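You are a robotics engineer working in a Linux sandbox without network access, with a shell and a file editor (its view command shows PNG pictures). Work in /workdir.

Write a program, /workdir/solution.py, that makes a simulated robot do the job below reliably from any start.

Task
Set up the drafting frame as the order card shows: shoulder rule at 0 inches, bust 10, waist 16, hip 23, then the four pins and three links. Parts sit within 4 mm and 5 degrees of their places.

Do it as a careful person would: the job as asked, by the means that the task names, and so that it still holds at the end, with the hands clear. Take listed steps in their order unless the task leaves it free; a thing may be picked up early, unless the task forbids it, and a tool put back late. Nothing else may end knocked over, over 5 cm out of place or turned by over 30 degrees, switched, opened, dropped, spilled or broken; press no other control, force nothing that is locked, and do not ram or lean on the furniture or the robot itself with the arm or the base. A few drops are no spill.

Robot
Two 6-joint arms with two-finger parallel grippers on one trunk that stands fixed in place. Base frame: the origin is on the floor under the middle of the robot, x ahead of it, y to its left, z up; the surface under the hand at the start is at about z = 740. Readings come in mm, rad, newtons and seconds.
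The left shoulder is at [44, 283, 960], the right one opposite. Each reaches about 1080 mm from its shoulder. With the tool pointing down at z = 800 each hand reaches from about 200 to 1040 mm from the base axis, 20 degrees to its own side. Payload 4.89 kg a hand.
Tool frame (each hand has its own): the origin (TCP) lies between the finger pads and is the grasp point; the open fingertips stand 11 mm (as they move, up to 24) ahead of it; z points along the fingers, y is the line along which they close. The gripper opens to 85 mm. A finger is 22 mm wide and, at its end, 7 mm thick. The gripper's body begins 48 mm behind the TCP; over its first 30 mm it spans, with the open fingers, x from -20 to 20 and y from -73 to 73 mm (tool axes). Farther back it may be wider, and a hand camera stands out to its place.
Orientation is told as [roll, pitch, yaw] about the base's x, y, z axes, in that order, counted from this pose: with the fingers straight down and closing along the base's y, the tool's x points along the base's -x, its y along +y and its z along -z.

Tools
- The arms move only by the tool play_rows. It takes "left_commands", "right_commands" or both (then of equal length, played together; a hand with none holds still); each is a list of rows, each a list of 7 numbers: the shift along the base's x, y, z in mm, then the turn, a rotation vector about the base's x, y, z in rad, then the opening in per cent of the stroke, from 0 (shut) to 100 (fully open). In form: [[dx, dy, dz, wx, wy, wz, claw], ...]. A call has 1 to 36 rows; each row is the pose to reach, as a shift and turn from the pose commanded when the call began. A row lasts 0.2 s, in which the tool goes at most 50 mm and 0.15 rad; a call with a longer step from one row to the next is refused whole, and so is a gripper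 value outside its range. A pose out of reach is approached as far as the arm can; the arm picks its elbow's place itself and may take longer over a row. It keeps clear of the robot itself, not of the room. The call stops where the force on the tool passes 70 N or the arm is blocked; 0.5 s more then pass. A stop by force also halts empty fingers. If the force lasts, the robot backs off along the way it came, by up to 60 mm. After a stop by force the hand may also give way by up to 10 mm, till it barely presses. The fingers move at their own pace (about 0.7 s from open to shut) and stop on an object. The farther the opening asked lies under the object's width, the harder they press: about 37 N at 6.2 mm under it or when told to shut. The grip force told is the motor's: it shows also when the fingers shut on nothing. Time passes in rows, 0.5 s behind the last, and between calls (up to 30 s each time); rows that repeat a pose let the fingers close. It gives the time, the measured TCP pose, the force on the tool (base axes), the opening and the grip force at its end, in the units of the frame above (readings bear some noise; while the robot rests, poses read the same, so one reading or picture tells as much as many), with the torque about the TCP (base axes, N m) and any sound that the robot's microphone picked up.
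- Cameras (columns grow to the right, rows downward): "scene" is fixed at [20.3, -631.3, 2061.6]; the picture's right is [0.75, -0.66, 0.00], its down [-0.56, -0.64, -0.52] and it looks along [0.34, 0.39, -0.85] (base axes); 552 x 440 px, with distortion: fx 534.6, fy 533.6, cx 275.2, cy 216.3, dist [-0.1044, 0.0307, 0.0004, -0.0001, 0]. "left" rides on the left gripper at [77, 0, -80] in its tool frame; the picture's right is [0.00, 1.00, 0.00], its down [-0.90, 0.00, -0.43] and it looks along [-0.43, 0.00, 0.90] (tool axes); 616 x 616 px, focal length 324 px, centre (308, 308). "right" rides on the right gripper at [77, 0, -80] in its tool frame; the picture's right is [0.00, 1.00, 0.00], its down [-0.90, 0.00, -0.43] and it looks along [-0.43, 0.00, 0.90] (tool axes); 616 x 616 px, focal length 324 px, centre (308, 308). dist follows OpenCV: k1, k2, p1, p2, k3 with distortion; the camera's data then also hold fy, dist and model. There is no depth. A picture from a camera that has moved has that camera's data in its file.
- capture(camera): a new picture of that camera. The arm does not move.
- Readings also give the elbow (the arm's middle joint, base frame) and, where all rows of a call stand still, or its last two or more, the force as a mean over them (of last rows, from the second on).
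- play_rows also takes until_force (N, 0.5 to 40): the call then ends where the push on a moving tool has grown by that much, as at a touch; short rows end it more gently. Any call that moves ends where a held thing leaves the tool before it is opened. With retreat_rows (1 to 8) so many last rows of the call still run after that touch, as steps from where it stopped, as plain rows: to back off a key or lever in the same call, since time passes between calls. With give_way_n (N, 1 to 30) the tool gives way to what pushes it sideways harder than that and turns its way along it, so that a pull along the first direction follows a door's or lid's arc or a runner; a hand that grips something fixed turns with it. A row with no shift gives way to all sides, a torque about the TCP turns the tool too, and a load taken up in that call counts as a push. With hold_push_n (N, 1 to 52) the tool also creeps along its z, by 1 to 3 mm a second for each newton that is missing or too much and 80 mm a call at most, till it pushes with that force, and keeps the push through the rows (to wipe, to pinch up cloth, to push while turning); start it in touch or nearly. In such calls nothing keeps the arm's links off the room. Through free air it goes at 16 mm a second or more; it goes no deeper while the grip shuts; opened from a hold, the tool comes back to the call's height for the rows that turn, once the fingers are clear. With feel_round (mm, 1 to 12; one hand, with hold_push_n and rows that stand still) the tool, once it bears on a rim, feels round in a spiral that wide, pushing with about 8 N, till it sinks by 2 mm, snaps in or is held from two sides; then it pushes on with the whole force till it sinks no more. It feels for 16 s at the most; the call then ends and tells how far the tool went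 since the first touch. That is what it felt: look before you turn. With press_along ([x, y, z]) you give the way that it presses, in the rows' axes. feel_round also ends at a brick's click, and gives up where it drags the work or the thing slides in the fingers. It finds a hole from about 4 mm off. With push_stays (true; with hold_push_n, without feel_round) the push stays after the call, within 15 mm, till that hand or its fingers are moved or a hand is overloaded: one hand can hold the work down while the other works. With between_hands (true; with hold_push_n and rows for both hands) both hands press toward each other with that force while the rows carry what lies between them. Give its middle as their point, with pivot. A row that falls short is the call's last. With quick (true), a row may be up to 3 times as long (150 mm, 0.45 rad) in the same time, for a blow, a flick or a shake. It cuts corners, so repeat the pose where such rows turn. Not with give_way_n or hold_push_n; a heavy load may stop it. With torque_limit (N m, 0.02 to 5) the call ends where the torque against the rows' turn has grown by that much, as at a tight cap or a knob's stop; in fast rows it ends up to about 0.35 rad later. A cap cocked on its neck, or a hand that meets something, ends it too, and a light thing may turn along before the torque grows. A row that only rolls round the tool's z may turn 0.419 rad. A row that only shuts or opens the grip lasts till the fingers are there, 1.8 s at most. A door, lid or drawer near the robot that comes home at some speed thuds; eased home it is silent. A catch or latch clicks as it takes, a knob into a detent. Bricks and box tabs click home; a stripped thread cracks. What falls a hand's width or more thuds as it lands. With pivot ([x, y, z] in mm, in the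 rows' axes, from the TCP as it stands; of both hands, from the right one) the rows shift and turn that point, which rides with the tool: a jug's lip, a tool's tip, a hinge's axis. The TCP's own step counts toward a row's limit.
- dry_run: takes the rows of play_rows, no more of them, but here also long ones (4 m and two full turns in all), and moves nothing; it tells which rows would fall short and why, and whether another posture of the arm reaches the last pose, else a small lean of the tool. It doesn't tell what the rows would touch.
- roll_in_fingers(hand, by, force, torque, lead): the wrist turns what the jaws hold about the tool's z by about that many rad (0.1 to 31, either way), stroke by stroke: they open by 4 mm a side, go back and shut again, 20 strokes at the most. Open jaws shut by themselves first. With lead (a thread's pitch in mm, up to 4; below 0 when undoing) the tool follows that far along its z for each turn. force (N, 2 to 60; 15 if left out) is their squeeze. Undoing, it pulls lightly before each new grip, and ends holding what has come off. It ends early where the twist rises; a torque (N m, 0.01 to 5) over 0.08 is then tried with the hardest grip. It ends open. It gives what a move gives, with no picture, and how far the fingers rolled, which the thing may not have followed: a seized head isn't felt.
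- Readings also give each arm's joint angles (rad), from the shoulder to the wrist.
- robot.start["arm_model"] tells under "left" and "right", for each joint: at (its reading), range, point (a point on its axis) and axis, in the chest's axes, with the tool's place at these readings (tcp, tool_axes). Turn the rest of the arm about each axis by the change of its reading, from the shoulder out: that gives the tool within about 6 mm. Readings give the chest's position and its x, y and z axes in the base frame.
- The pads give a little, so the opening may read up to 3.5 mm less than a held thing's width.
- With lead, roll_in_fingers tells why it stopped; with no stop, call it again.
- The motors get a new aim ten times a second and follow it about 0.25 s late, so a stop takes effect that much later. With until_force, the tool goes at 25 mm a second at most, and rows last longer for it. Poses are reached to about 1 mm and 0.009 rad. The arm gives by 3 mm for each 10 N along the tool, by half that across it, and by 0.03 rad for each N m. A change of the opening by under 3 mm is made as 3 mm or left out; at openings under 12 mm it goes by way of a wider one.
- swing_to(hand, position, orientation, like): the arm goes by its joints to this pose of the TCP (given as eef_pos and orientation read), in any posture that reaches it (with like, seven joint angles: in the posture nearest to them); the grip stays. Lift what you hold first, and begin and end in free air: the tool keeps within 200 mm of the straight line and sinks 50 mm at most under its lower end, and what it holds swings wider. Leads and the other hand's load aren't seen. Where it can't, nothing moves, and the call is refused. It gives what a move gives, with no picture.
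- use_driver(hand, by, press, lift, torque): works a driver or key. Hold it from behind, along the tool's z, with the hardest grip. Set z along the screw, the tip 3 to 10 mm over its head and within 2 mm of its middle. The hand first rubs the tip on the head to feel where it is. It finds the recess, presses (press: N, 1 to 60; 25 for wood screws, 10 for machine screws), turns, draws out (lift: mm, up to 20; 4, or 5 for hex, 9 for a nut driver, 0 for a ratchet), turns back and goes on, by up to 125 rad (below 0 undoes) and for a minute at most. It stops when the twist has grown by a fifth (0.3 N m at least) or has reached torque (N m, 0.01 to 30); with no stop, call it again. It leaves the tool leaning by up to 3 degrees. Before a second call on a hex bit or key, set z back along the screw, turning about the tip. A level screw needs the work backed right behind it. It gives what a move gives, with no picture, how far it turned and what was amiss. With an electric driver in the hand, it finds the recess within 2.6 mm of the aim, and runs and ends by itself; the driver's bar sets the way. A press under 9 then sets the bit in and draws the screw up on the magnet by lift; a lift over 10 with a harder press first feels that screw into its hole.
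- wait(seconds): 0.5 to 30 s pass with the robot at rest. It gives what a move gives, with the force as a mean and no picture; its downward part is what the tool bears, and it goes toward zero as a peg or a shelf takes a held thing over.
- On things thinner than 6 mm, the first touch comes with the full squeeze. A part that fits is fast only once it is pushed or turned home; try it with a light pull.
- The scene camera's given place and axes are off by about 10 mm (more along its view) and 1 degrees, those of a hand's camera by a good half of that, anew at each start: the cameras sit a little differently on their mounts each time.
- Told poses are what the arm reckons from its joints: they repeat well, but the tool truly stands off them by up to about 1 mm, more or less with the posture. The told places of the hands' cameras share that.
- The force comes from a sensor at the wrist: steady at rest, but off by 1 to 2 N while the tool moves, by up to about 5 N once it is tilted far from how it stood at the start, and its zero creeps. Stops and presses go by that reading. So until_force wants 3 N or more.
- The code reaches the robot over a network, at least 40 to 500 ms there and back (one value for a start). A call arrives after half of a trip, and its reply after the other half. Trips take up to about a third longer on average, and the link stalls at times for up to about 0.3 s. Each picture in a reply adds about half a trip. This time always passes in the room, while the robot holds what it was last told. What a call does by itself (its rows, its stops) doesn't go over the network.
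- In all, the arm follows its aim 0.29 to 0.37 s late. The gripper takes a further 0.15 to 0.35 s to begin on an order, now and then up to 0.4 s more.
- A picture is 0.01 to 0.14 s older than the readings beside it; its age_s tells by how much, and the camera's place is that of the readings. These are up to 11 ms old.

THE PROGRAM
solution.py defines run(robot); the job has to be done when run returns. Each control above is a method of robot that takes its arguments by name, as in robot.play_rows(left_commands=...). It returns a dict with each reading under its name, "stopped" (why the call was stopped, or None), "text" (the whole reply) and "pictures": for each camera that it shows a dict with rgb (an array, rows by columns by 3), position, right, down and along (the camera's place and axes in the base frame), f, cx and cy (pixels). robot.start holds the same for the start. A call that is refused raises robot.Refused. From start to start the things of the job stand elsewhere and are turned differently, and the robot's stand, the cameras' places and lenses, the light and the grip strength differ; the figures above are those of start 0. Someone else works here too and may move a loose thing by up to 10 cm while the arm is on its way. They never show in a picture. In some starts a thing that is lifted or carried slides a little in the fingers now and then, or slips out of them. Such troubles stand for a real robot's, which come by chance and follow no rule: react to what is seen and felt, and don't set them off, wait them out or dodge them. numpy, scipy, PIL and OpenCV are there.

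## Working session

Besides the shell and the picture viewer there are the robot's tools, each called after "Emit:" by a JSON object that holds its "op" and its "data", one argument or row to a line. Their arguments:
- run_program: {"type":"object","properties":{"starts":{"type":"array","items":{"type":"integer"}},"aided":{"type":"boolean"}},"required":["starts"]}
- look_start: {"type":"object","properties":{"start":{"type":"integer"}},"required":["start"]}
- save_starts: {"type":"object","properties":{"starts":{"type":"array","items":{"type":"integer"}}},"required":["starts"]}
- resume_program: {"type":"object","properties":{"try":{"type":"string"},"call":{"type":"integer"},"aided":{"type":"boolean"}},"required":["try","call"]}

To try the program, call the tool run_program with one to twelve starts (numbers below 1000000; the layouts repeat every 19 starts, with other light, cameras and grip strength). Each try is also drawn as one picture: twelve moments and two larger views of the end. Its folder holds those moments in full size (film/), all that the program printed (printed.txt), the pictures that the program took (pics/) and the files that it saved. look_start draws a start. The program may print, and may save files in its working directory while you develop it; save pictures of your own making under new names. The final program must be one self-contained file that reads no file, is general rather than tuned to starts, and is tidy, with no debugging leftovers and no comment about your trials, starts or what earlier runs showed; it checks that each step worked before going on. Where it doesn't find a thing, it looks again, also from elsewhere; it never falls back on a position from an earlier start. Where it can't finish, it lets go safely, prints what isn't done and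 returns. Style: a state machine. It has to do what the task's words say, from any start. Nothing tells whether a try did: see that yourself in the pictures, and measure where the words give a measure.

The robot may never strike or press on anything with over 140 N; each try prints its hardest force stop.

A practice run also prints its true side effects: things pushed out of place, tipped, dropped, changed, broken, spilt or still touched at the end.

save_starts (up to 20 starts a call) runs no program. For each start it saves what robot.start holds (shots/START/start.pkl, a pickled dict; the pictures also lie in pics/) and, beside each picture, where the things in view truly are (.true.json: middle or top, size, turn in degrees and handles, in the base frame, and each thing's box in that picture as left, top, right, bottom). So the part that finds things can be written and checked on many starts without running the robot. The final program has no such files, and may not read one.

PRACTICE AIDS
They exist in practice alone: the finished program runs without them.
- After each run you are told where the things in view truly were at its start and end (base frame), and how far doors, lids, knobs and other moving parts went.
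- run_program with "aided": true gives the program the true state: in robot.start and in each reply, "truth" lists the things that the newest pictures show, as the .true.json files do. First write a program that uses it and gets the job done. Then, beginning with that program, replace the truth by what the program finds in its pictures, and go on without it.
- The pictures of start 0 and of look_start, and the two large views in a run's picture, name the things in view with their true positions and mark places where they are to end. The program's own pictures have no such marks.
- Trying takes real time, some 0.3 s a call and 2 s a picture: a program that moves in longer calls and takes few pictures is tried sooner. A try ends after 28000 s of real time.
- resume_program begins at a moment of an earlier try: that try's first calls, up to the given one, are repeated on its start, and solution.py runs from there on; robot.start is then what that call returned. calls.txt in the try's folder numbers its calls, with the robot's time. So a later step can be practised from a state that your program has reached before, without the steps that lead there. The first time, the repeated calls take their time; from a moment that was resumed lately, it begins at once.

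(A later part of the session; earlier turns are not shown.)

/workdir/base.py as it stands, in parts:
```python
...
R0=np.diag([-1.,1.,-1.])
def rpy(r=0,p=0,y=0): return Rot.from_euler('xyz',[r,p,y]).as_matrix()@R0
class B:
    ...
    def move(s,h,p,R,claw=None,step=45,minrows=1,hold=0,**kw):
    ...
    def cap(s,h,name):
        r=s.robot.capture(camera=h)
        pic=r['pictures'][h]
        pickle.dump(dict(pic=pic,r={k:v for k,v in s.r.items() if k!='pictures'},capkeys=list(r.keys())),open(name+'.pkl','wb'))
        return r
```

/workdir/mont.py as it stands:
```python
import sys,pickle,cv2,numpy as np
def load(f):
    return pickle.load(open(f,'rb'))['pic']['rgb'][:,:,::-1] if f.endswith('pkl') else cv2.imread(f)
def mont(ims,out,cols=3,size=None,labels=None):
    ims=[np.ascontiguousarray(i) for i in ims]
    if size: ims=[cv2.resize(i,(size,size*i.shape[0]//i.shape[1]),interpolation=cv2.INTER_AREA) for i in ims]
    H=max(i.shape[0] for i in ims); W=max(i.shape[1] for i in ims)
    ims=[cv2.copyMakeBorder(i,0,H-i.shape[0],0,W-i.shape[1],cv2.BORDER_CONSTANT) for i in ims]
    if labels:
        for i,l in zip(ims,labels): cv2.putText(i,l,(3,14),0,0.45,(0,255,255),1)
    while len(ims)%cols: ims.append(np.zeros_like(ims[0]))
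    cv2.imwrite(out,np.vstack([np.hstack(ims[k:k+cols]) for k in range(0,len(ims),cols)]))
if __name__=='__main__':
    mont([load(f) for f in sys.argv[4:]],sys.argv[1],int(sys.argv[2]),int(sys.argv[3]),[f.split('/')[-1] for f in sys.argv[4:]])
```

View /workdir/tmp/a.png

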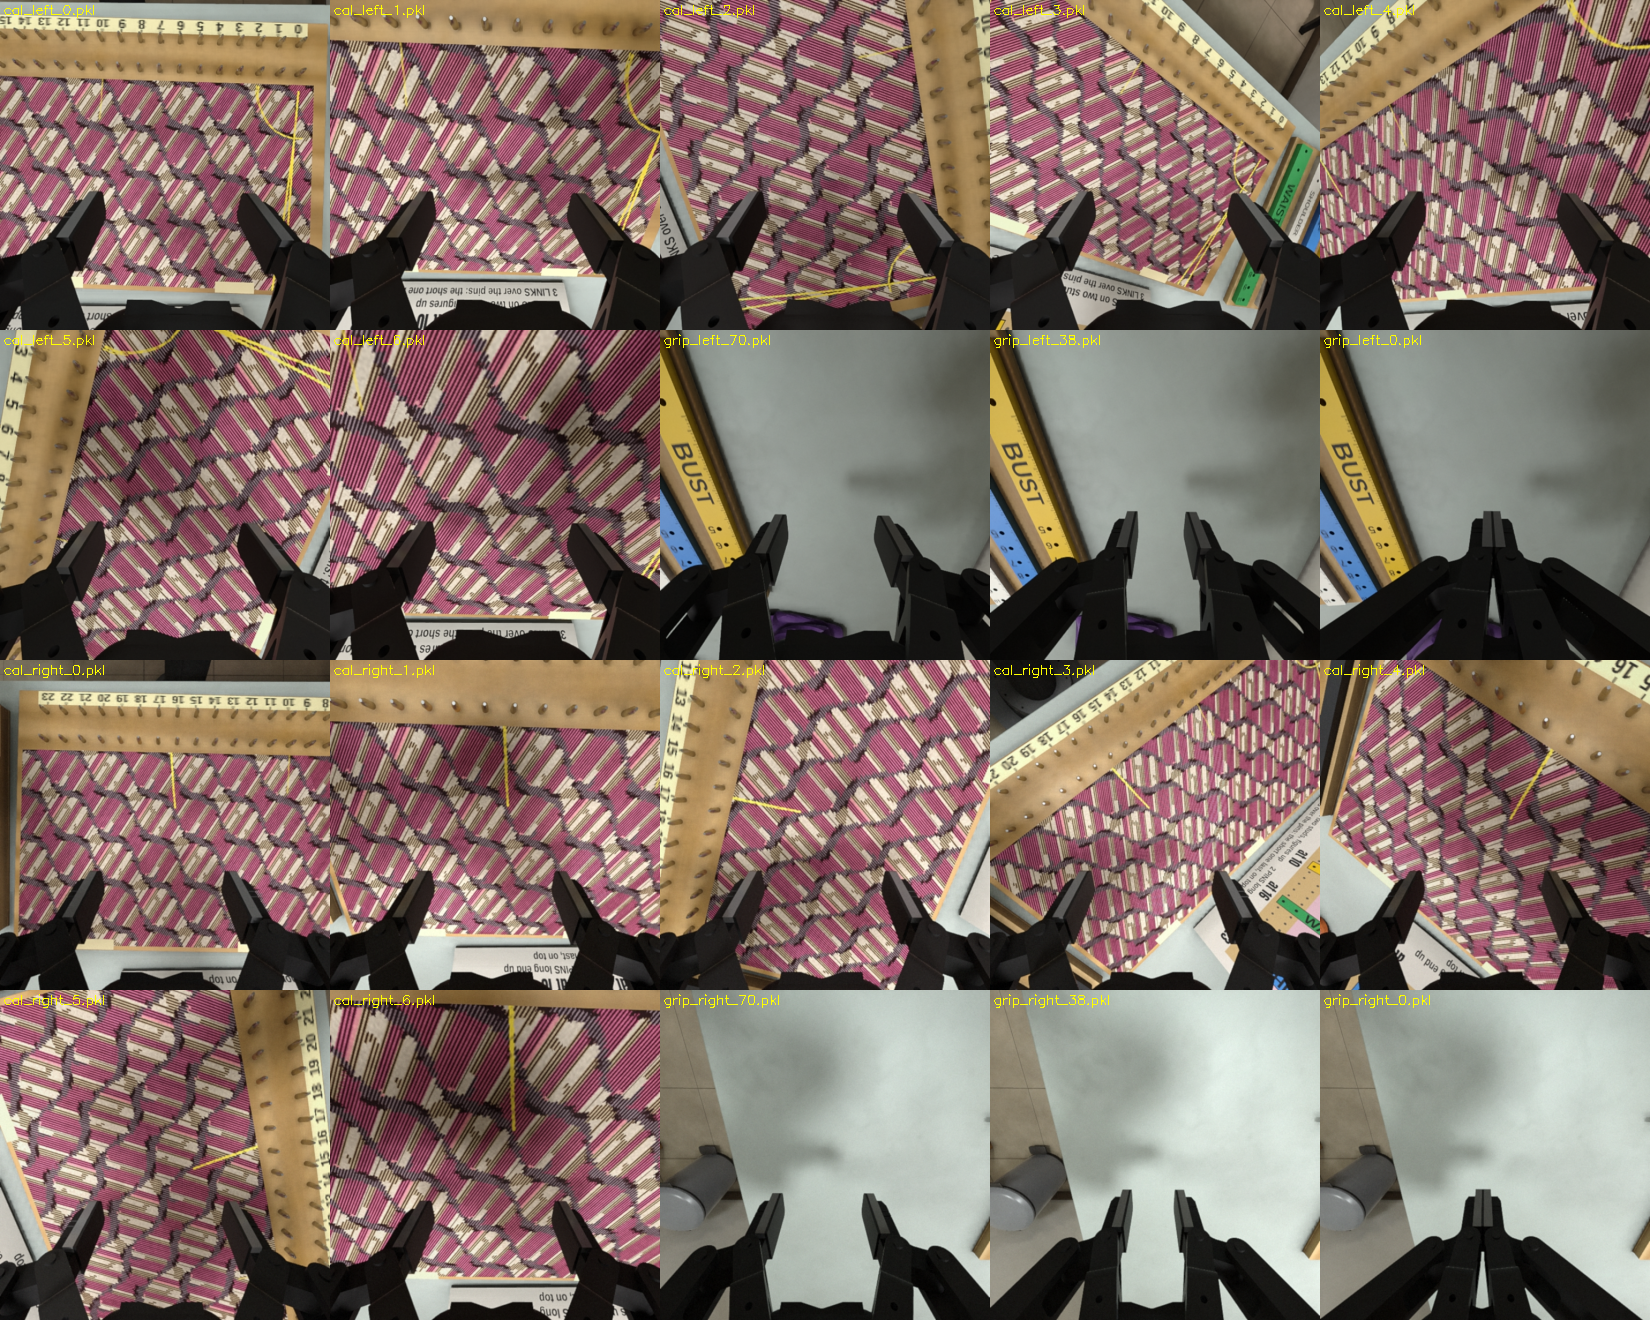

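```bash
cd /workdir && cat > proto.py <<'EOF'
import numpy as np, cv2, pickle, time
from scipy.spatial.transform import Rotation as Rot
from scipy.optimize import least_squares
np.set_printoptions(suppress=True,linewidth=200,precision=3)
class View:
    def __init__(s,pic,he=None):
        s.rgb=pic['rgb']; s.p0=np.array(pic['position']); 
        R=np.array([pic['right'],pic['down'],pic['along']]).T
        u,_,vt=np.linalg.svd(R); s.R0=u@vt
        s.f0=pic['f']; s.c=np.array([pic['cx'],pic['cy']])-0.5
        s.set(np.zeros(8) if he is None else he)
    def set(s,he):
        s.p=s.p0+s.R0@he[:3]; s.R=s.R0@Rot.from_rotvec(he[3:6]).as_matrix(); s.f=s.f0*(1+he[6]); s.k=he[7]
    def proj(s,X):
        q=(np.asarray(X,float)-s.p)@s.R
        n=q[...,:2]/q[...,2:]
        n=n*(1+s.k*(n**2).sum(-1,keepdims=True))
        return n*s.f+s.c
    def ray(s,uv):
        n=(np.asarray(uv,float)-s.c)/s.f; m=n
        for _ in range(4): m=n/(1+s.k*(m**2).sum(-1,keepdims=True))
        return np.concatenate([m,np.ones(n.shape[:-1]+(1,))],-1)@s.R.T
    def plane(s,uv,z,tilt=(0,0),c=(0,0)):
        d=s.ray(uv); n=np.array([-tilt[0],-tilt[1],1]); t=((np.array([c[0],c[1],z])-s.p)@n)/(d@n)
        return s.p+d*t[...,None]
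    def top(s,x0,y0,nx,ny,res,z,img=None):
        X=np.zeros((nx,ny,3)); X[...,0]=(x0+res*np.arange(nx))[:,None]; X[...,1]=(y0+res*np.arange(ny))[None]; X[...,2]=z
        uv=s.proj(X).astype(np.float32)
        return cv2.remap(s.rgb if img is None else img,uv[...,0],uv[...,1],cv2.INTER_LINEAR),uv
def freemask():
    m=np.full((616,616),255,np.uint8)
    cv2.fillPoly(m,[np.array([[0,440],[150,330],[225,330],[225,470],[195,530],[420,530],[390,470],[390,330],[480,330],[616,440],[616,616],[0,616]])],0)
    return m
def calibrate(views,free,z=754.,verbose=True):
    he=np.zeros(8); pl=np.array([z,0,0])
    ctr=np.mean([v.plane(v.c,z) for v in views],0)
    for it,(res,half,search,stepmm) in enumerate([(1.5,16,18,36),(0.7,20,6,28),(0.5,24,3,24)]):
        n=int(440/res); x0,y0=ctr[0]-220,ctr[1]-220
        tops=[]
        for v in views:
            v.set(he)
            im,uv=v.top(x0,y0,n,n,res,pl[0],cv2.GaussianBlur(v.rgb,(0,0),max(0.5,res*0.8)))
            ok=cv2.remap(freemask(),uv[...,0],uv[...,1],cv2.INTER_NEAREST)>0
            f=im.astype(np.float32)
            mag=((f[...,0]-f[...,1]>0.25*f[...,0])&(f[...,2]>f[...,1])).astype(np.uint8)
            k=int(16/res)|1
            cloth=cv2.morphologyEx(mag,cv2.MORPH_CLOSE,np.ones((2*k+1,2*k+1),np.uint8))
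            g=np.log(f[...,1]+10); g=g-cv2.GaussianBlur(g,(0,0),6/res); g=cv2.GaussianBlur(g,(0,0),0.8/res)
            good=cv2.erode((ok&(cloth>0)).astype(np.uint8),np.ones((2*half+1,2*half+1),np.uint8),borderValue=0)
            tops.append((g,good))
        obs=[]
        st=int(stepmm/res); m=half+search
        for a in range(len(views)):
            for b in range(a+1,len(views)):
                for i in range(m,n-m,st):
                    for j in range(m,n-m,st):
                        if not(tops[a][1][i,j] and tops[b][1][i,j]): continue
                        sc=cv2.matchTemplate(tops[b][0][i-m:i+m+1,j-m:j+m+1],tops[a][0][i-half:i+half+1,j-half:j+half+1],cv2.TM_CCOEFF_NORMED)
                        _,mx,_,(v,u)=cv2.minMaxLoc(sc)
                        if mx<0.6 or u in(0,2*search) or v in (0,2*search): continue
                        w=sc[u-1:u+2,v-1:v+2].astype(float)
                        gr=np.array([w[2,1]-w[0,1],w[1,2]-w[1,0]])/2
                        xy=(w[2,2]+w[0,0]-w[0,2]-w[2,0])/4
                        H=np.array([[w[2,1]+w[0,1]-2*w[1,1],xy],[xy,w[1,2]+w[1,0]-2*w[1,1]]])
                        d=np.clip(-np.linalg.solve(H,gr),-1,1)+[u-search,v-search]
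                        A=np.array([x0+i*res,y0+j*res,pl[0]]); Bp=A+[d[0]*res,d[1]*res,0]
                        obs.append((a,b,*views[a].proj(A),*views[b].proj(Bp)))
        obs=np.array(obs); ia=obs[:,0].astype(int); ib=obs[:,1].astype(int)
        def resid(x):
            full=np.zeros(11); full[free]=x; h=full[:8]
            A=np.zeros((len(obs),3)); Bp=A.copy()
            for k,v in enumerate(views):
                v.set(h)
                A[ia==k]=v.plane(obs[ia==k,2:4],z+full[8],full[9:],ctr); Bp[ib==k]=v.plane(obs[ib==k,4:6],z+full[8],full[9:],ctr)
            return (A-Bp)[:,:2].ravel()
        x=np.r_[he,pl-[z,0,0]][free]
        for fs in (res*2,res*0.5):
            x=least_squares(resid,x,loss='cauchy',f_scale=fs,x_scale=np.array([1,1,1,.005,.005,.005,.005,.005,1,.005,.005])[free]).x
        full=np.zeros(11); full[free]=x; he=full[:8]; pl=full[8:]+[z,0,0]
        r=np.hypot(*resid(x).reshape(-1,2).T)
        if verbose: print(len(obs),'t',he[:3],'rot deg',np.degrees(he[3:6]),'f,k',he[6:].round(4),pl.round(4),'res',np.percentile(r,[50,90]))
    return he,pl
def ld(f): return pickle.load(open(f,'rb'))['pic']
if __name__=='__main__':
    out={}
    for h in ('left','right'):
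        views=[View(ld(f'runs/003_start0/cal_{h}_{k}.pkl')) for k in range(7)]
        for free in (list(range(11)),[0,1,2,3,4,5,6,8,9,10],[0,1,2,3,4,5,8,9,10]):
            t=time.time(); he,pl=calibrate(views,free); print(time.time()-t)
        out[h]=he
    pickle.dump(out,open('tmp/he0.pkl','wb'))
EOF
python3 proto.py
```

```text
251 t [-4.373  5.915  5.373] rot deg [ 0.122 -0.106 -0.773] f,k [ 0.004 -0.005] [754.296   0.001   0.001] res [0.248 0.409]
599 t [-4.302  5.828  5.523] rot deg [ 0.094 -0.133 -0.674] f,k [ 0.003 -0.004] [754.307   0.001   0.   ] res [0.197 0.422]
961 t [-4.365  5.958  5.445] rot deg [ 0.126 -0.117 -0.72 ] f,k [ 0.002 -0.003] [754.331   0.001   0.001] res [0.21  0.417]
1.5533766746520996
241 t [-4.354  5.915  5.074] rot deg [ 0.125 -0.109 -0.789] f,k [0.005 0.   ] [754.308   0.001   0.001] res [0.253 0.403]
681 t [-4.362  5.915  5.111] rot deg [ 0.118 -0.118 -0.669] f,k [0.003 0.   ] [754.332   0.001   0.001] res [0.198 0.388]
952 t [-4.357  5.913  5.039] rot deg [ 0.115 -0.12  -0.702] f,k [0.004 0.   ] [754.315   0.001   0.   ] res [0.21  0.436]
1.4526846408843994
241 t [-4.423  6.013  4.94 ] rot deg [ 0.142 -0.097 -0.757] f,k [0. 0.] [754.411   0.001   0.   ] res [0.258 0.4  ]
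689 t [-4.418  6.005  5.002] rot deg [ 0.136 -0.107 -0.653] f,k [0. 0.] [754.417   0.001   0.   ] res [0.207 0.393]
959 t [-4.417  6.036  4.876] rot deg [ 0.141 -0.109 -0.683] f,k [0. 0.] [754.405   0.001  -0.   ] res [0.211 0.441]
1.3709027767181396
232 t [ 0.937 -9.446 -7.924] rot deg [-0.104  0.132  0.03 ] f,k [0.007 0.007] [755.003   0.002  -0.004] res [0.177 0.319]
620 t [ 0.859 -9.446 -7.976] rot deg [-0.087  0.155  0.054] f,k [0.001 0.002] [755.092   0.004  -0.002] res [0.182 0.308]
967 t [ 0.82  -9.439 -7.991] rot deg [-0.089  0.164  0.087] f,k [0.003 0.003] [755.108   0.004  -0.002] res [0.19  0.353]
1.4209461212158203
234 t [ 0.919 -9.392 -7.664] rot deg [-0.08   0.142  0.119] f,k [0.002 0.   ] [755.083   0.003  -0.003] res [0.189 0.338]
585 t [ 0.785 -9.409 -7.534] rot deg [-0.087  0.172  0.082] f,k [0.003 0.   ] [755.047   0.003  -0.002] res [0.174 0.317]
892 t [ 0.805 -9.448 -7.664] rot deg [-0.091  0.171  0.113] f,k [0.001 0.   ] [755.102   0.003  -0.002] res [0.183 0.34 ]
1.3481709957122803
234 t [ 0.917 -9.406 -7.763] rot deg [-0.079  0.144  0.121] f,k [0. 0.] [755.112   0.004  -0.003] res [0.186 0.342]
585 t [ 0.779 -9.434 -7.705] rot deg [-0.085  0.176  0.099] f,k [0. 0.] [755.101   0.004  -0.002] res [0.174 0.322]
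922 t [ 0.814 -9.451 -7.714] rot deg [-0.089  0.169  0.109] f,k [0. 0.] [755.118   0.004  -0.002] res [0.183 0.342]
1.267028570175171
```

```bash
cd /workdir && cat > m1.py <<'EOF'
from proto import *
from mont import mont
he=pickle.load(open('tmp/he0.pkl','rb'))
def V(n,h,run='002_start0'): return View(ld(f'runs/{run}/{n}.pkl'),he[h])
def show(v,x0,y0,w,hh,res,z,grid=10):
    im,_=v.top(x0,y0,int(w/res),int(hh/res),res,z)
    im=np.ascontiguousarray(im[:,:,::-1])
    for x in np.arange(np.ceil(x0/grid)*grid,x0+w,grid):
        i=int(round((x-x0)/res)); cv2.line(im,(0,i),(6,i),(0,255,0)); cv2.putText(im,str(int(x)),(7,i+3),0,0.3,(0,255,0))
    for y in np.arange(np.ceil(y0/grid/2)*grid*2,y0+hh,grid*2):
        j=int(round((y-y0)/res)); cv2.line(im,(j,0),(j,6),(0,255,0)); cv2.putText(im,str(int(y)),(j-10,15),0,0.3,(0,255,0))
    return im
if __name__=='__main__':
    a=show(V('cal_left_0','left','003_start0'),420,20,380,380,0.5,754.4)
    b=show(V('cal_right_0','right','003_start0'),420,-310,380,380,0.5,755.1)
    mont([b,a],'tmp/a.png',2)
EOF
python3 m1.py
```

```text
(no output)
```

View /workdir/tmp/a.png

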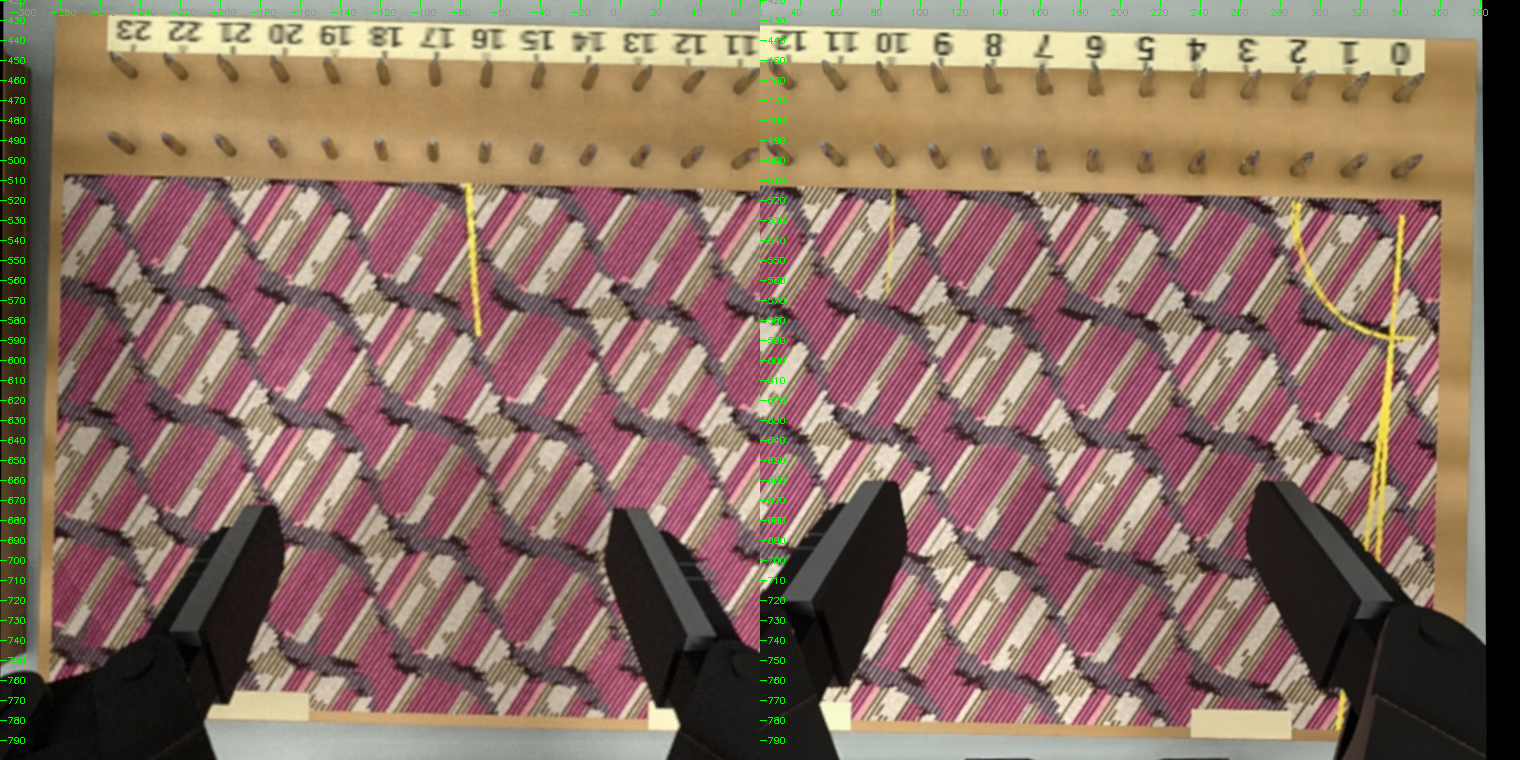

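```bash
cd /workdir && cat > m2.py <<'EOF'
from m1 import *
def rect(v,o,yaw,u0,u1,v0,v1,res,z):
    U,W=np.meshgrid(np.arange(u0,u1,res),np.arange(v0,v1,res),indexing='ij')
    c,s=np.cos(yaw),np.sin(yaw)
    X=np.stack([o[0]+c*U-s*W,o[1]+s*U+c*W,np.full_like(U,z)],-1)
    uv=v.proj(X).astype(np.float32)
    im=cv2.remap(v.rgb,uv[...,0],uv[...,1],cv2.INTER_CUBIC)
    return np.ascontiguousarray(im[:,:,::-1])
def ticks(im,u0,v0,res,g=5):
    im=im.copy()
    for x in np.arange(np.ceil(u0/g)*g,u0+im.shape[0]*res,g):
        i=int(round((x-u0)/res)); cv2.line(im,(0,i),(6,i),(0,255,0)); cv2.putText(im,str(int(x)),(7,i+3),0,0.3,(0,255,0))
    for y in np.arange(np.ceil(v0/g)*g,v0+im.shape[1]*res,g):
        j=int(round((y-v0)/res)); cv2.line(im,(j,0),(j,6),(0,255,0))
        if y%(2*g)==0: cv2.putText(im,str(int(y)),(j-10,15),0,0.3,(0,255,0))
    return im
if __name__=='__main__':
    v=V('studs1','left'); o=(609,44); yaw=np.radians(-1.15)
    a=ticks(rect(v,o,yaw,-185,-85,230,340,0.15,754.2),-185,230,.15)
    b=ticks(rect(v,o,yaw,-185,-85,230,340,0.15,769),-185,230,.15)
    v=V('studs2','right')
    c=ticks(rect(v,o,yaw,-185,-85,-340,-230,0.15,754.8),-185,-340,.15)
    d=cv2.resize(V('studs3','right').rgb[230:380,170:335,::-1],(734,667),interpolation=cv2.INTER_CUBIC)
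    mont([a,b,c,d],'tmp/a.png',2)
EOF
python3 m2.py
```

```text
(no output)
```

View /workdir/tmp/a.png

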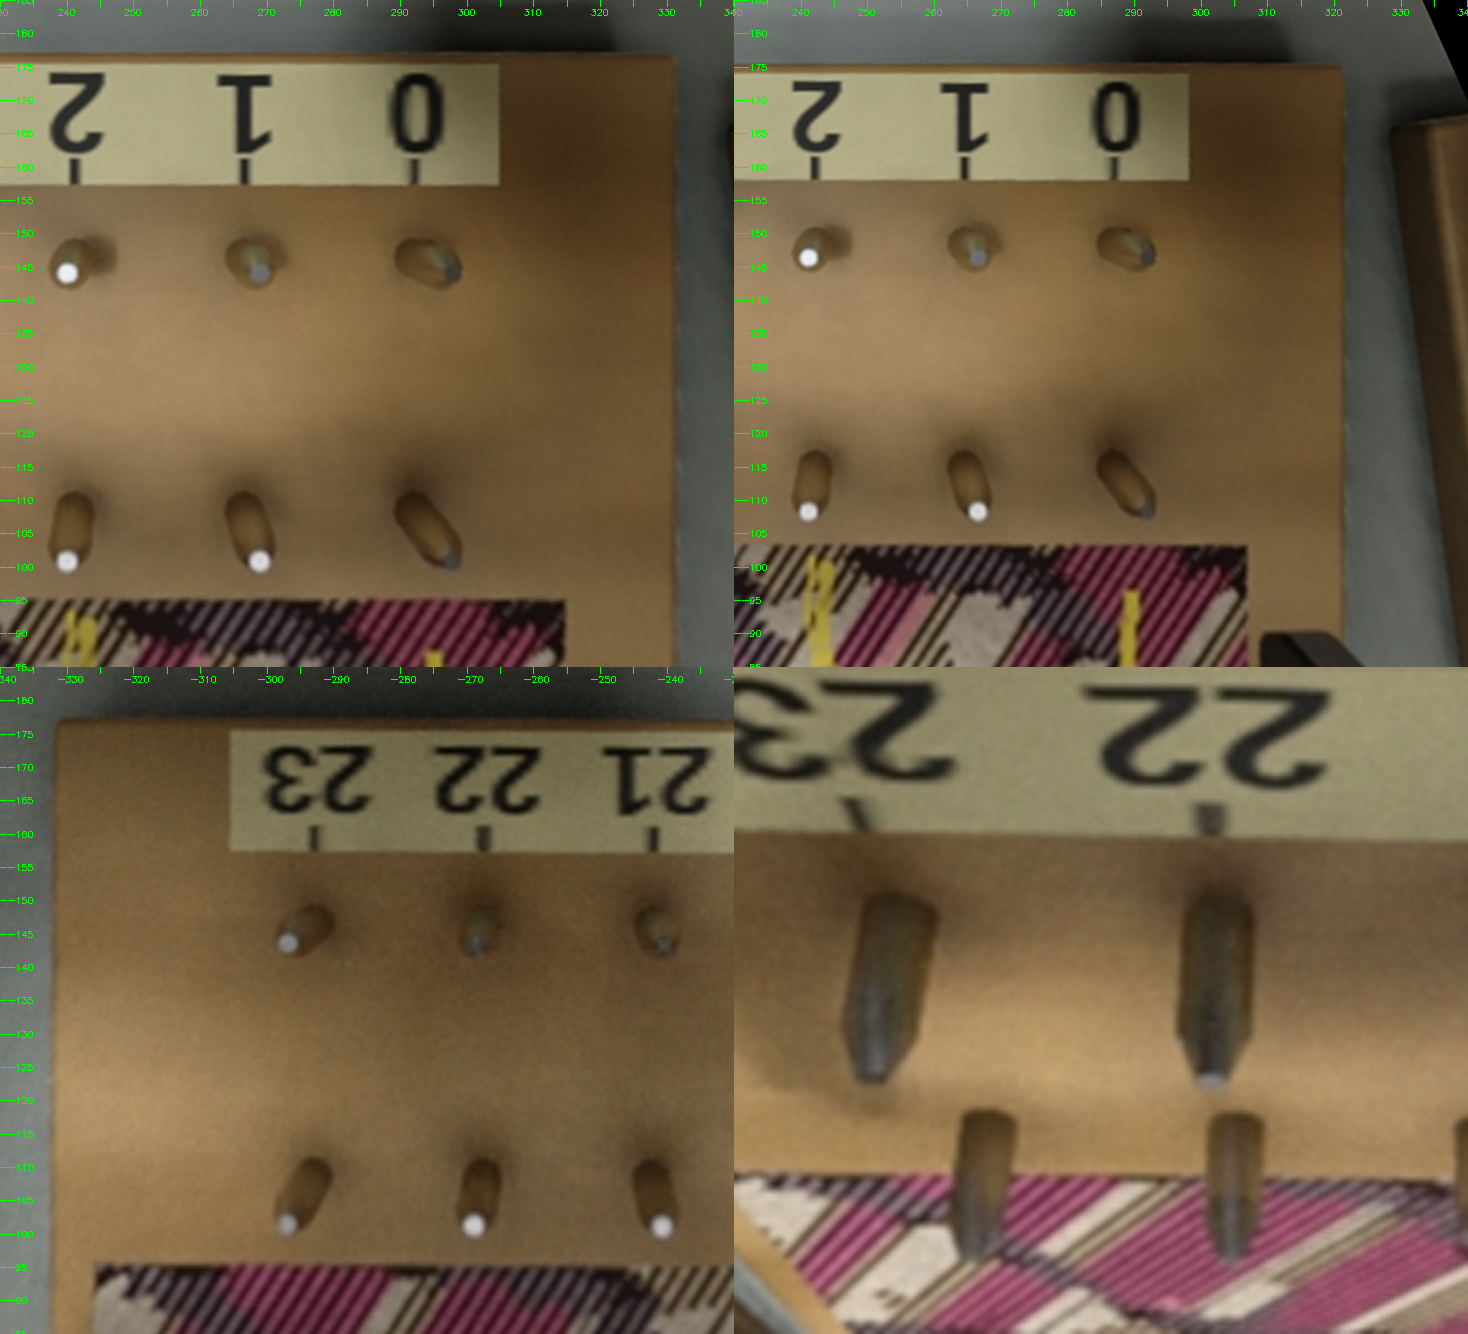

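```bash
cd /workdir && cat > m3.py <<'EOF'
from m2 import *
o=(613,498); yaw=np.radians(7)
a=ticks(rect(V('rules2','left'),o,yaw,-170,-50,-25,25,0.15,762.2),-170,-25,.15)
b=ticks(rect(V('rules3','left'),o,yaw,0,120,-25,25,0.15,762.2),0,-25,.15)
c=ticks(rect(V('rules3','left'),o,yaw,55,175,-25,25,0.15,762.2),55,-25,.15)
d=ticks(rect(V('links2','right'),(600,-375),0,-150,-30,-15,65,0.15,765.8),-150,-15,.15)
cv2.imwrite('tmp/a.png',np.hstack([a,b,c,d]))
v=V('pins2','right')
a=ticks(rect(v,(520,-547),0,-20,20,-30,30,0.08,748.5),-20,-30,.08)
v=V('pins1','right')
b=ticks(rect(v,(520,-547),0,-20,20,-30,30,0.08,748.5),-20,-30,.08)
cv2.imwrite('tmp/b.png',np.hstack([a,b]))
EOF
python3 m3.py
```

```text
(no output)
```

View /workdir/tmp/a.png

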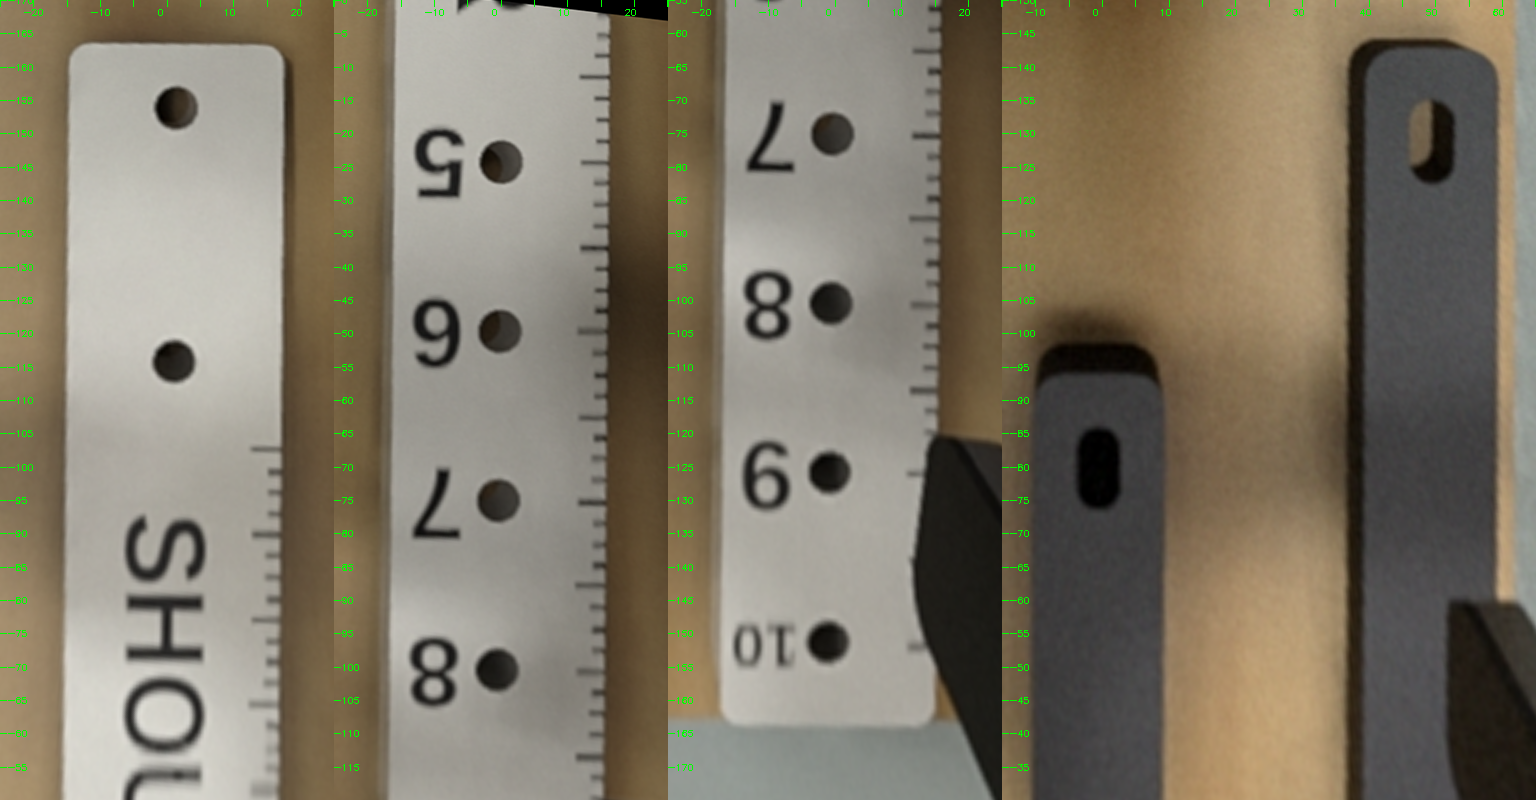

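View /workdir/tmp/b.png

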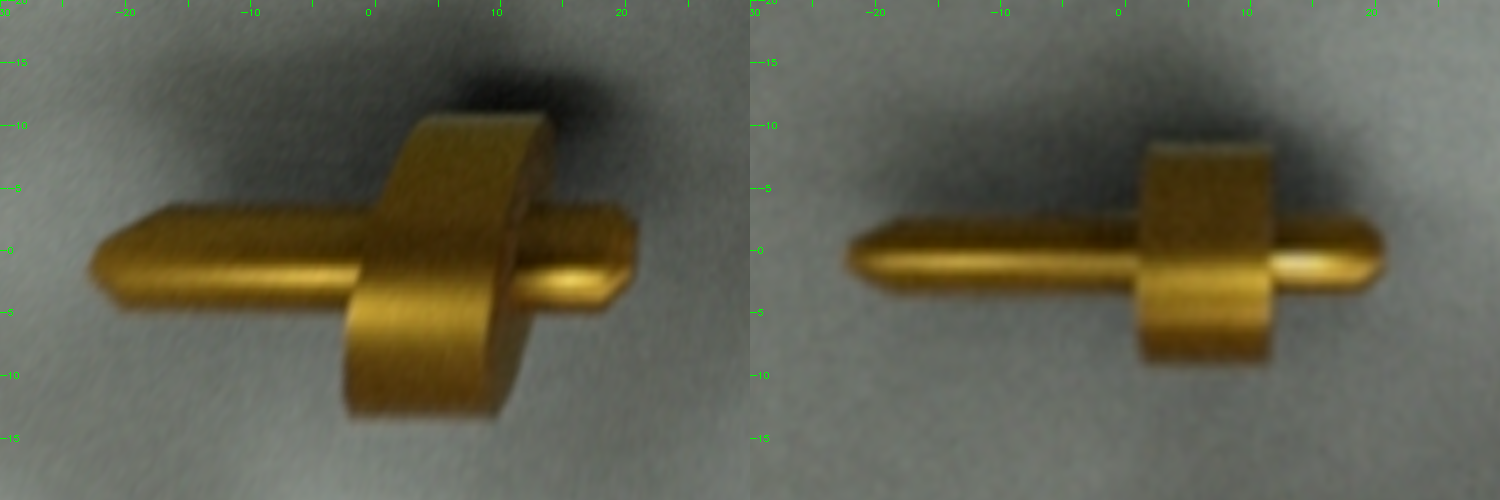

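```bash
cd /workdir && df -h . | tail -1; cat base.py > solution.py; cat >> solution.py <<'EOF'
def run(robot):
    b=B(robot)
    Rz=lambda y: Rot.from_euler('z',y).as_matrix()
    b.move('right',[560,-200,950],rpy())
    b.move('left',[560,250,1000],Rz(-np.pi/2)@rpy())
    b.move('left',[560,20,1090],Rz(-np.pi/2)@rpy(0,-0.95,0)); b.cap('left','side_a')
    b.move('right',[560,-200,950],rpy(0,0,np.pi/2),claw=38); b.cap('left','side_b')
    b.move('right',[560,-200,950],rpy(0,0,-np.pi/2),claw=38); b.cap('left','side_c')
    b.move('right',[560,-200,950],rpy(0,0,-np.pi/2),claw=100,hold=3); b.cap('left','side_d')
    b.move('left',[560,250,1000],Rz(-np.pi/2)@rpy())
    # dead band study
    p=np.array([600,-300,900.])
    b.move('right',p,rpy())
    rng=np.random.default_rng(0)
    for n in (1,1,1,1,3,3,3,3,8,8,8,8):
        b.move('right',p+[0,0,12],rpy(0,0,0.03),minrows=1)
        r=b.move('right',p,rpy(),minrows=n)
        print(n,r['right_joint angles'])
    for n in (1,1,1,3,3,3):
        b.move('right',p+[5,5,12],rpy(0.03,0.03,0.03),minrows=1)
        r=b.move('right',p,rpy(),minrows=n)
        print(n,r['right_joint angles'])
    r=robot.dry_run(right_commands=[[350,300,0,0,0,0,50],[500,300,0,0,0,0,50]]); print(r['text'],[k for k in r])
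    r=b.move('right',p+[400,0,0],rpy()); print(r['text'])
    r=b.move('right',p,rpy())
EOF
```

```text
/dev/vda        252G  1.6G   80G   2% /
```

Emit:
{"op": "run_program", "data": {
  "starts": [0]
}}

```text
start 0: the program ran to its end; ended at 75 s after 51 calls; force stops 0; side effects: none; picture: runs/004_start0/film.png
truly, at the start (base frame, mm): drafting board middle [609.0, 44.0, 754.0], turned -91.0 degrees; white shoulder rule middle [613.0, 498.0, 757.0], turned -83.0 degrees; width pin middle [435.0, -492.0, 761.0], turned -38.0 degrees; yellow bust rule middle [599.0, 621.0, 757.0], turned -83.0 degrees; width pin middle [520.0, -547.0, 748.0], turned -179.0 degrees; green waist rule middle [620.0, 437.0, 757.0], turned -83.0 degrees; width pin middle [574.0, -510.0, 761.0], turned 103.0 degrees; blue hip rule middle [606.0, 560.0, 757.0], turned -83.0 degrees; width pin middle [660.0, -471.0, 768.0], turned 90.0 degrees; long link middle [600.0, -325.0, 760.0], turned 0.0 degrees; short link middle [600.0, -375.0, 760.0], turned 0.0 degrees; medium link middle [600.0, -425.0, 760.0], turned 0.0 degrees; order card middle [912.0, 65.0, 873.0], turned -90.0 degrees; link board middle [600.0, -403.0, 748.0], turned -90.0 degrees; rule board middle [609.0, 529.0, 746.0], turned -83.0 degrees
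truly, at the end (base frame, mm): drafting board middle [609.0, 44.0, 754.0], turned -91.0 degrees; white shoulder rule middle [613.0, 498.0, 757.0], turned -83.0 degrees; width pin middle [435.0, -492.0, 761.0], turned -38.0 degrees; yellow bust rule middle [599.0, 621.0, 757.0], turned -83.0 degrees; width pin middle [520.0, -547.0, 748.0], turned -179.0 degrees; green waist rule middle [620.0, 437.0, 757.0], turned -83.0 degrees; width pin middle [574.0, -510.0, 761.0], turned 103.0 degrees; blue hip rule middle [606.0, 560.0, 757.0], turned -83.0 degrees; width pin middle [660.0, -471.0, 768.0], turned 90.0 degrees; long link middle [600.0, -325.0, 760.0], turned 0.0 degrees; short link middle [600.0, -375.0, 760.0], turned 0.0 degrees; medium link middle [600.0, -425.0, 760.0], turned 0.0 degrees; link board middle [600.0, -403.0, 748.0], turned -90.0 degrees; rule board middle [609.0, 529.0, 746.0], turned -83.0 degrees; order card middle [912.0, 65.0, 873.0], turned -90.0 degrees
gap 85.0 t 61.2 None
move right [ 600. -300.  900.] err [-0.4 -0.7 -0.1] ang err [0.003 0.002 0.002] F [0.0, 0.3, 0.4] gap 85.0 t 62.2 None
1 [-0.028, 0.278, 0.0, 1.909, 2.185, 1.567, -0.03]
move right [ 605. -295.  912.] err [-0.2  0.2 -0.1] ang err [-0.0039 -0.0021  0.0001] F [-0.1, -0.3, -0.1] gap 85.0 t 63.2 None
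move right [ 600. -300.  900.] err [ 0.1 -0.2  0. ] ang err [0.004 0.    0.003] F [0.0, 0.1, 0.2] gap 85.0 t 64.5 None
3 [-0.028, 0.278, 0.0, 1.909, 2.187, 1.567, -0.031]
move right [ 605. -295.  912.] err [ 0.2  0.  -0.1] ang err [-0.001 -0.     0.003] F [0.3, -0.2, -0.3] gap 85.0 t 65.5 None
move right [ 600. -300.  900.] err [ 0.1 -0.4  0.3] ang err [ 0.    -0.003  0.   ] F [-0.1, -0.3, 0.0] gap 85.0 t 66.9 None
3 [-0.028, 0.278, 0.0, 1.911, 2.192, 1.571, -0.026]
move right [ 605. -295.  912.] err [-0.1 -0.2 -0.5] ang err [ 0.001  0.001 -0.002] F [-0.2, -0.3, -0.5] gap 85.0 t 67.9 None
move right [ 600. -300.  900.] err [ 0.1 -0.1 -0.1] ang err [0.002 0.    0.   ] F [-0.2, -0.2, 0.3] gap 85.0 t 69.2 None
3 [-0.028, 0.279, 0.0, 1.909, 2.189, 1.569, -0.028]
right hand would fall short: row 1, 2 (row 1: joint 3 at its end (1 is at the shoulder); short by 80.0 mm and 0.0 rad; no clear posture reaches the last pose from here) ['stopped', 'text', 'right hand would fall short', 'pictures']
move right [1000. -300.  900.] err [-41.1  -0.4  -0.5] ang err [ 0.002 -0.002  0.   ] F [-0.6, -0.1, 0.0] gap 85.0 t 72.1 None
t: 72.1
left_eef_pos: [559.8, 249.3, 1000.3]
left_orientation: [0.003, 0.0, -1.569]
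left_contact_force: [0.5, -0.1, 0.3]
left_ft_torque: [0.0, 0.07, 0.01]
left_finger_gap: 85.0
left_grip_force: 0.0
left_joint angles: [0.072, 0.105, 0.0, 1.834, 1.941, 1.571, -1.497]
left_elbow: [103.9, 410.0, 1382.9]
right_eef_pos: [958.9, -300.4, 899.5]
right_orientation: [0.002, -0.002, 0.0]
right_contact_force: [-0.6, -0.1, 0.0]
right_ft_torque: [0.01, -0.09, -0.01]
right_finger_gap: 85.0
right_grip_force: 0.1
right_joint angles: [-0.016, 1.325, 0.0, 0.047, 1.374, 1.569, -0.017]
right_elbow: [471.9, -420.0, 1064.0]
right hand out of reach, approached as far as the arm can: row 9 (row 9: joint 3 at its end (1 is at the shoulder); short by 41.0 mm and 0.0 rad)
right joints allow a turn about the tool's z of: [2.967, -2.967]
chest position: [-0.1, -0.1, 959.9]
chest axes: [[1.0, 0.0, 0.0001], [0.0, 1.0, 0.0], [-0.0001, 0.0, 1.0]]
move right [ 600. -300.  900.] err [-41.5  -0.3  -0.1] ang err [ 0.002 -0.003  0.   ] F [0.1, -0.3, -0.2] gap 85.0 t 75.1 None
```

```bash
cd /workdir/runs/004_start0 && sed -n 8,46p printed.txt | grep -v '912\.' | cut -c1-120; cd /workdir; cat > m4.py <<'EOF'
from m1 import *
from base import rpy
ims=[]
for n in 'abd':
    d=pickle.load(open(f'runs/004_start0/side_{n}.pkl','rb')); v=View(d['pic'],he['left'])
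    p=np.array(d['r']['right_eef_pos'])
    res=0.5
    Z,X=np.meshgrid(np.arange(280,-40,-res),np.arange(130,-130,-res),indexing='ij')
    uv=v.proj(p+np.stack([X,0*X,Z],-1)).astype(np.float32)
    im=cv2.remap(v.rgb,uv[...,0],uv[...,1],cv2.INTER_CUBIC)
    im=np.ascontiguousarray((255*(im[:,:,::-1]/255.)**0.55).astype(np.uint8))
    for z in range(-40,280,20):
        i=int((280-z)/res); cv2.line(im,(0,i),(520,i),(0,160,0)); cv2.putText(im,str(z),(2,i-1),0,0.35,(0,255,0))
    for x in range(-120,130,20):
        j=int((130-x)/res); cv2.line(im,(j,0),(j,640),(0,160,0)); cv2.putText(im,str(x),(j,12),0,0.35,(0,255,0))
    print(v.p-p)
    ims.append(im)
cv2.imwrite('tmp/a.png',np.hstack(ims))
EOF
python3 m4.py
```

```text
move right [ 600. -300.  900.] err [ 0.   0.  -0.4] ang err [0.004 0.003 0.001] F [0.4, 0.4, 0.0] gap 85.0 t 25.4 None
move right [ 600. -300.  900.] err [0.1 0.  0.1] ang err [ 0.002  0.003 -0.   ] F [0.4, 0.1, 0.3] gap 85.0 t 27.4 None
1 [-0.026, 0.279, 0.0, 1.906, 2.182, 1.569, -0.026]
move right [ 600. -300.  900.] err [-0.1  0.3 -0.2] ang err [0.002 0.002 0.004] F [0.0, -0.1, 0.5] gap 85.0 t 29.3 None
1 [-0.026, 0.279, 0.0, 1.909, 2.187, 1.569, -0.031]
move right [ 600. -300.  900.] err [-0.1  0.4 -0.2] ang err [0.002 0.    0.004] F [0.1, 0.3, 0.5] gap 85.0 t 31.3 None
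1 [-0.026, 0.279, 0.0, 1.909, 2.187, 1.569, -0.03]
move right [ 600. -300.  900.] err [ 0.1  0.3 -0.2] ang err [0.002 0.    0.003] F [0.1, 0.2, 0.5] gap 85.0 t 33.3 None
1 [-0.026, 0.278, 0.0, 1.909, 2.187, 1.569, -0.03]
move right [ 600. -300.  900.] err [-0.4  0.2  0. ] ang err [ 0.002  0.002 -0.002] F [0.1, -0.3, 0.4] gap 85.0 t 35.6 No
3 [-0.026, 0.278, 0.0, 1.908, 2.183, 1.569, -0.024]
move right [ 600. -300.  900.] err [ 0.3 -0.3 -0.4] ang err [0.003 0.003 0.003] F [0.0, -0.4, 0.2] gap 85.0 t 38.0 None
3 [-0.028, 0.279, 0.0, 1.908, 2.183, 1.569, -0.031]
move right [ 600. -300.  900.] err [-0.3  0.   0.2] ang err [0.003 0.003 0.003] F [0.7, 0.1, 0.1] gap 85.0 t 40.4 None
3 [-0.028, 0.279, 0.0, 1.906, 2.182, 1.569, -0.03]
move right [ 600. -300.  900.] err [-0.3  0.   0. ] ang err [-0.004 -0.     0.004] F [0.1, -0.3, 0.2] gap 85.0 t 42.8 No
3 [-0.024, 0.278, 0.0, 1.909, 2.189, 1.574, -0.028]
move right [ 600. -300.  900.] err [-0.4  0.1  0.1] ang err [-0.004 -0.     0.004] F [0.1, 0.1, 0.2] gap 85.0 t 46.2 Non
8 [-0.024, 0.278, 0.0, 1.909, 2.187, 1.574, -0.028]
move right [ 600. -300.  900.] err [-0.5  0.3  0. ] ang err [-0.004 -0.     0.005] F [0.1, 0.0, 0.7] gap 85.0 t 49.6 Non
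8 [-0.024, 0.279, 0.0, 1.909, 2.187, 1.574, -0.03]
move right [ 600. -300.  900.] err [-0.5  0.1 -0.1] ang err [-0.004  0.002  0.007] F [0.1, -0.1, 0.0] gap 85.0 t 52.9 No
8 [-0.024, 0.279, 0.0, 1.908, 2.185, 1.574, -0.031]
move right [ 600. -300.  900.] err [-0.5  0.   0.1] ang err [0.002 0.    0.004] F [0.0, 0.4, 0.1] gap 85.0 t 56.3 None
8 [-0.026, 0.278, 0.0, 1.909, 2.189, 1.569, -0.03]
move right [ 600. -300.  900.] err [-0.1 -0.2  0.1] ang err [ 0.001 -0.002  0.002] F [0.6, -0.4, 0.3] gap 85.0 t 58.2 No
[ -3.997 323.53  129.991]
[ -4.197 323.337 129.4  ]
[ -3.797 323.737 129.2  ]
```

View /workdir/tmp/a.png

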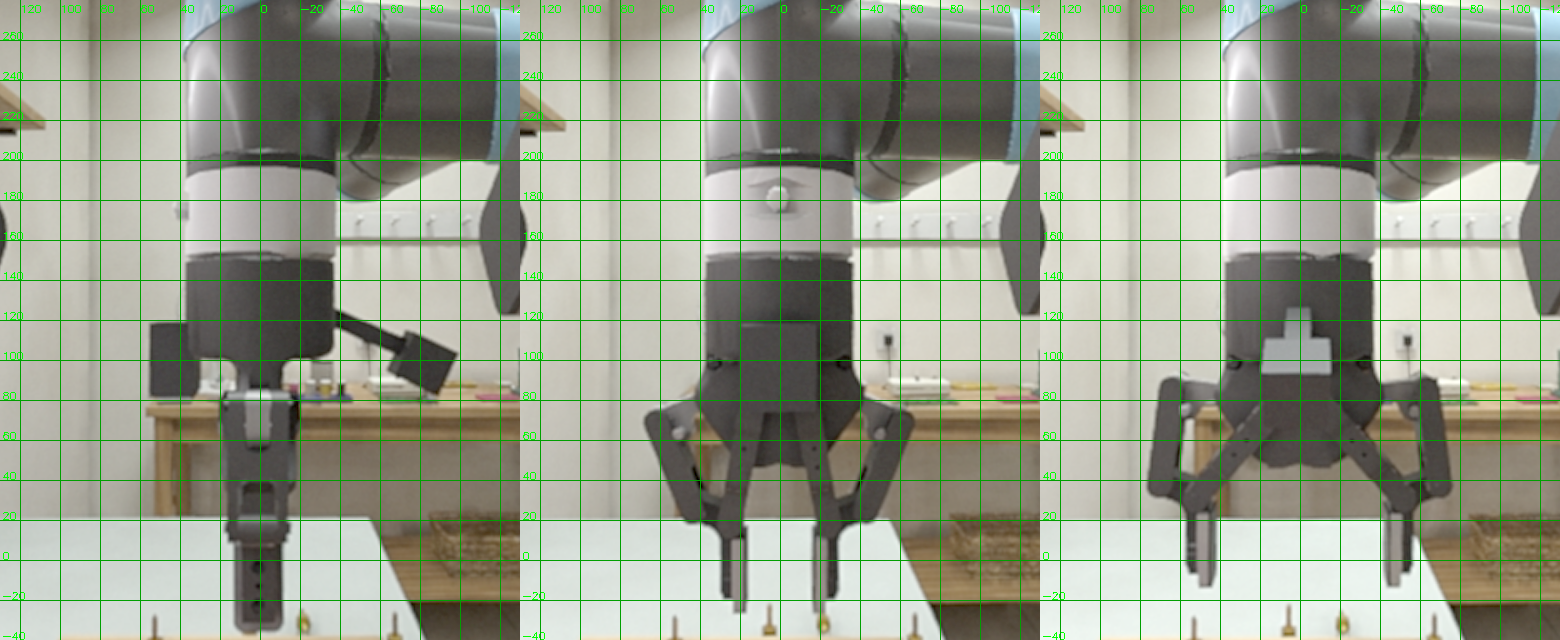

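```bash
cd /workdir && python3 mont.py tmp/a.png 8 230 $(for s in $(seq 0 18); do echo shots/$s/pics/000_left.png shots/$s/pics/000_right.png; done); python3 -c "
import json
for s in range(19):
    c=b=None
    for cam in ('scene','left','right'):
        for t in json.load(open(f'shots/{s}/pics/000_{cam}.true.json'))['things']:
            if t['name']=='order card': c=t
            if t['name']=='drafting board': b=t
    print(s, c and ([c['centre'][i]-b['centre'][i] for i in range(2)], c['yaw']-b['yaw']), end='; ')
"
```

```text
0 ([303.0, 21.0], 1.0); 1 None; 2 None; 3 None; 4 None; 5 None; 6 None; 7 None; 8 ([321.0, 31.0], -5.0); 9 None; 10 None; 11 None; 12 None; 13 None; 14 None; 15 None; 16 None; 17 None; 18 None; 
```

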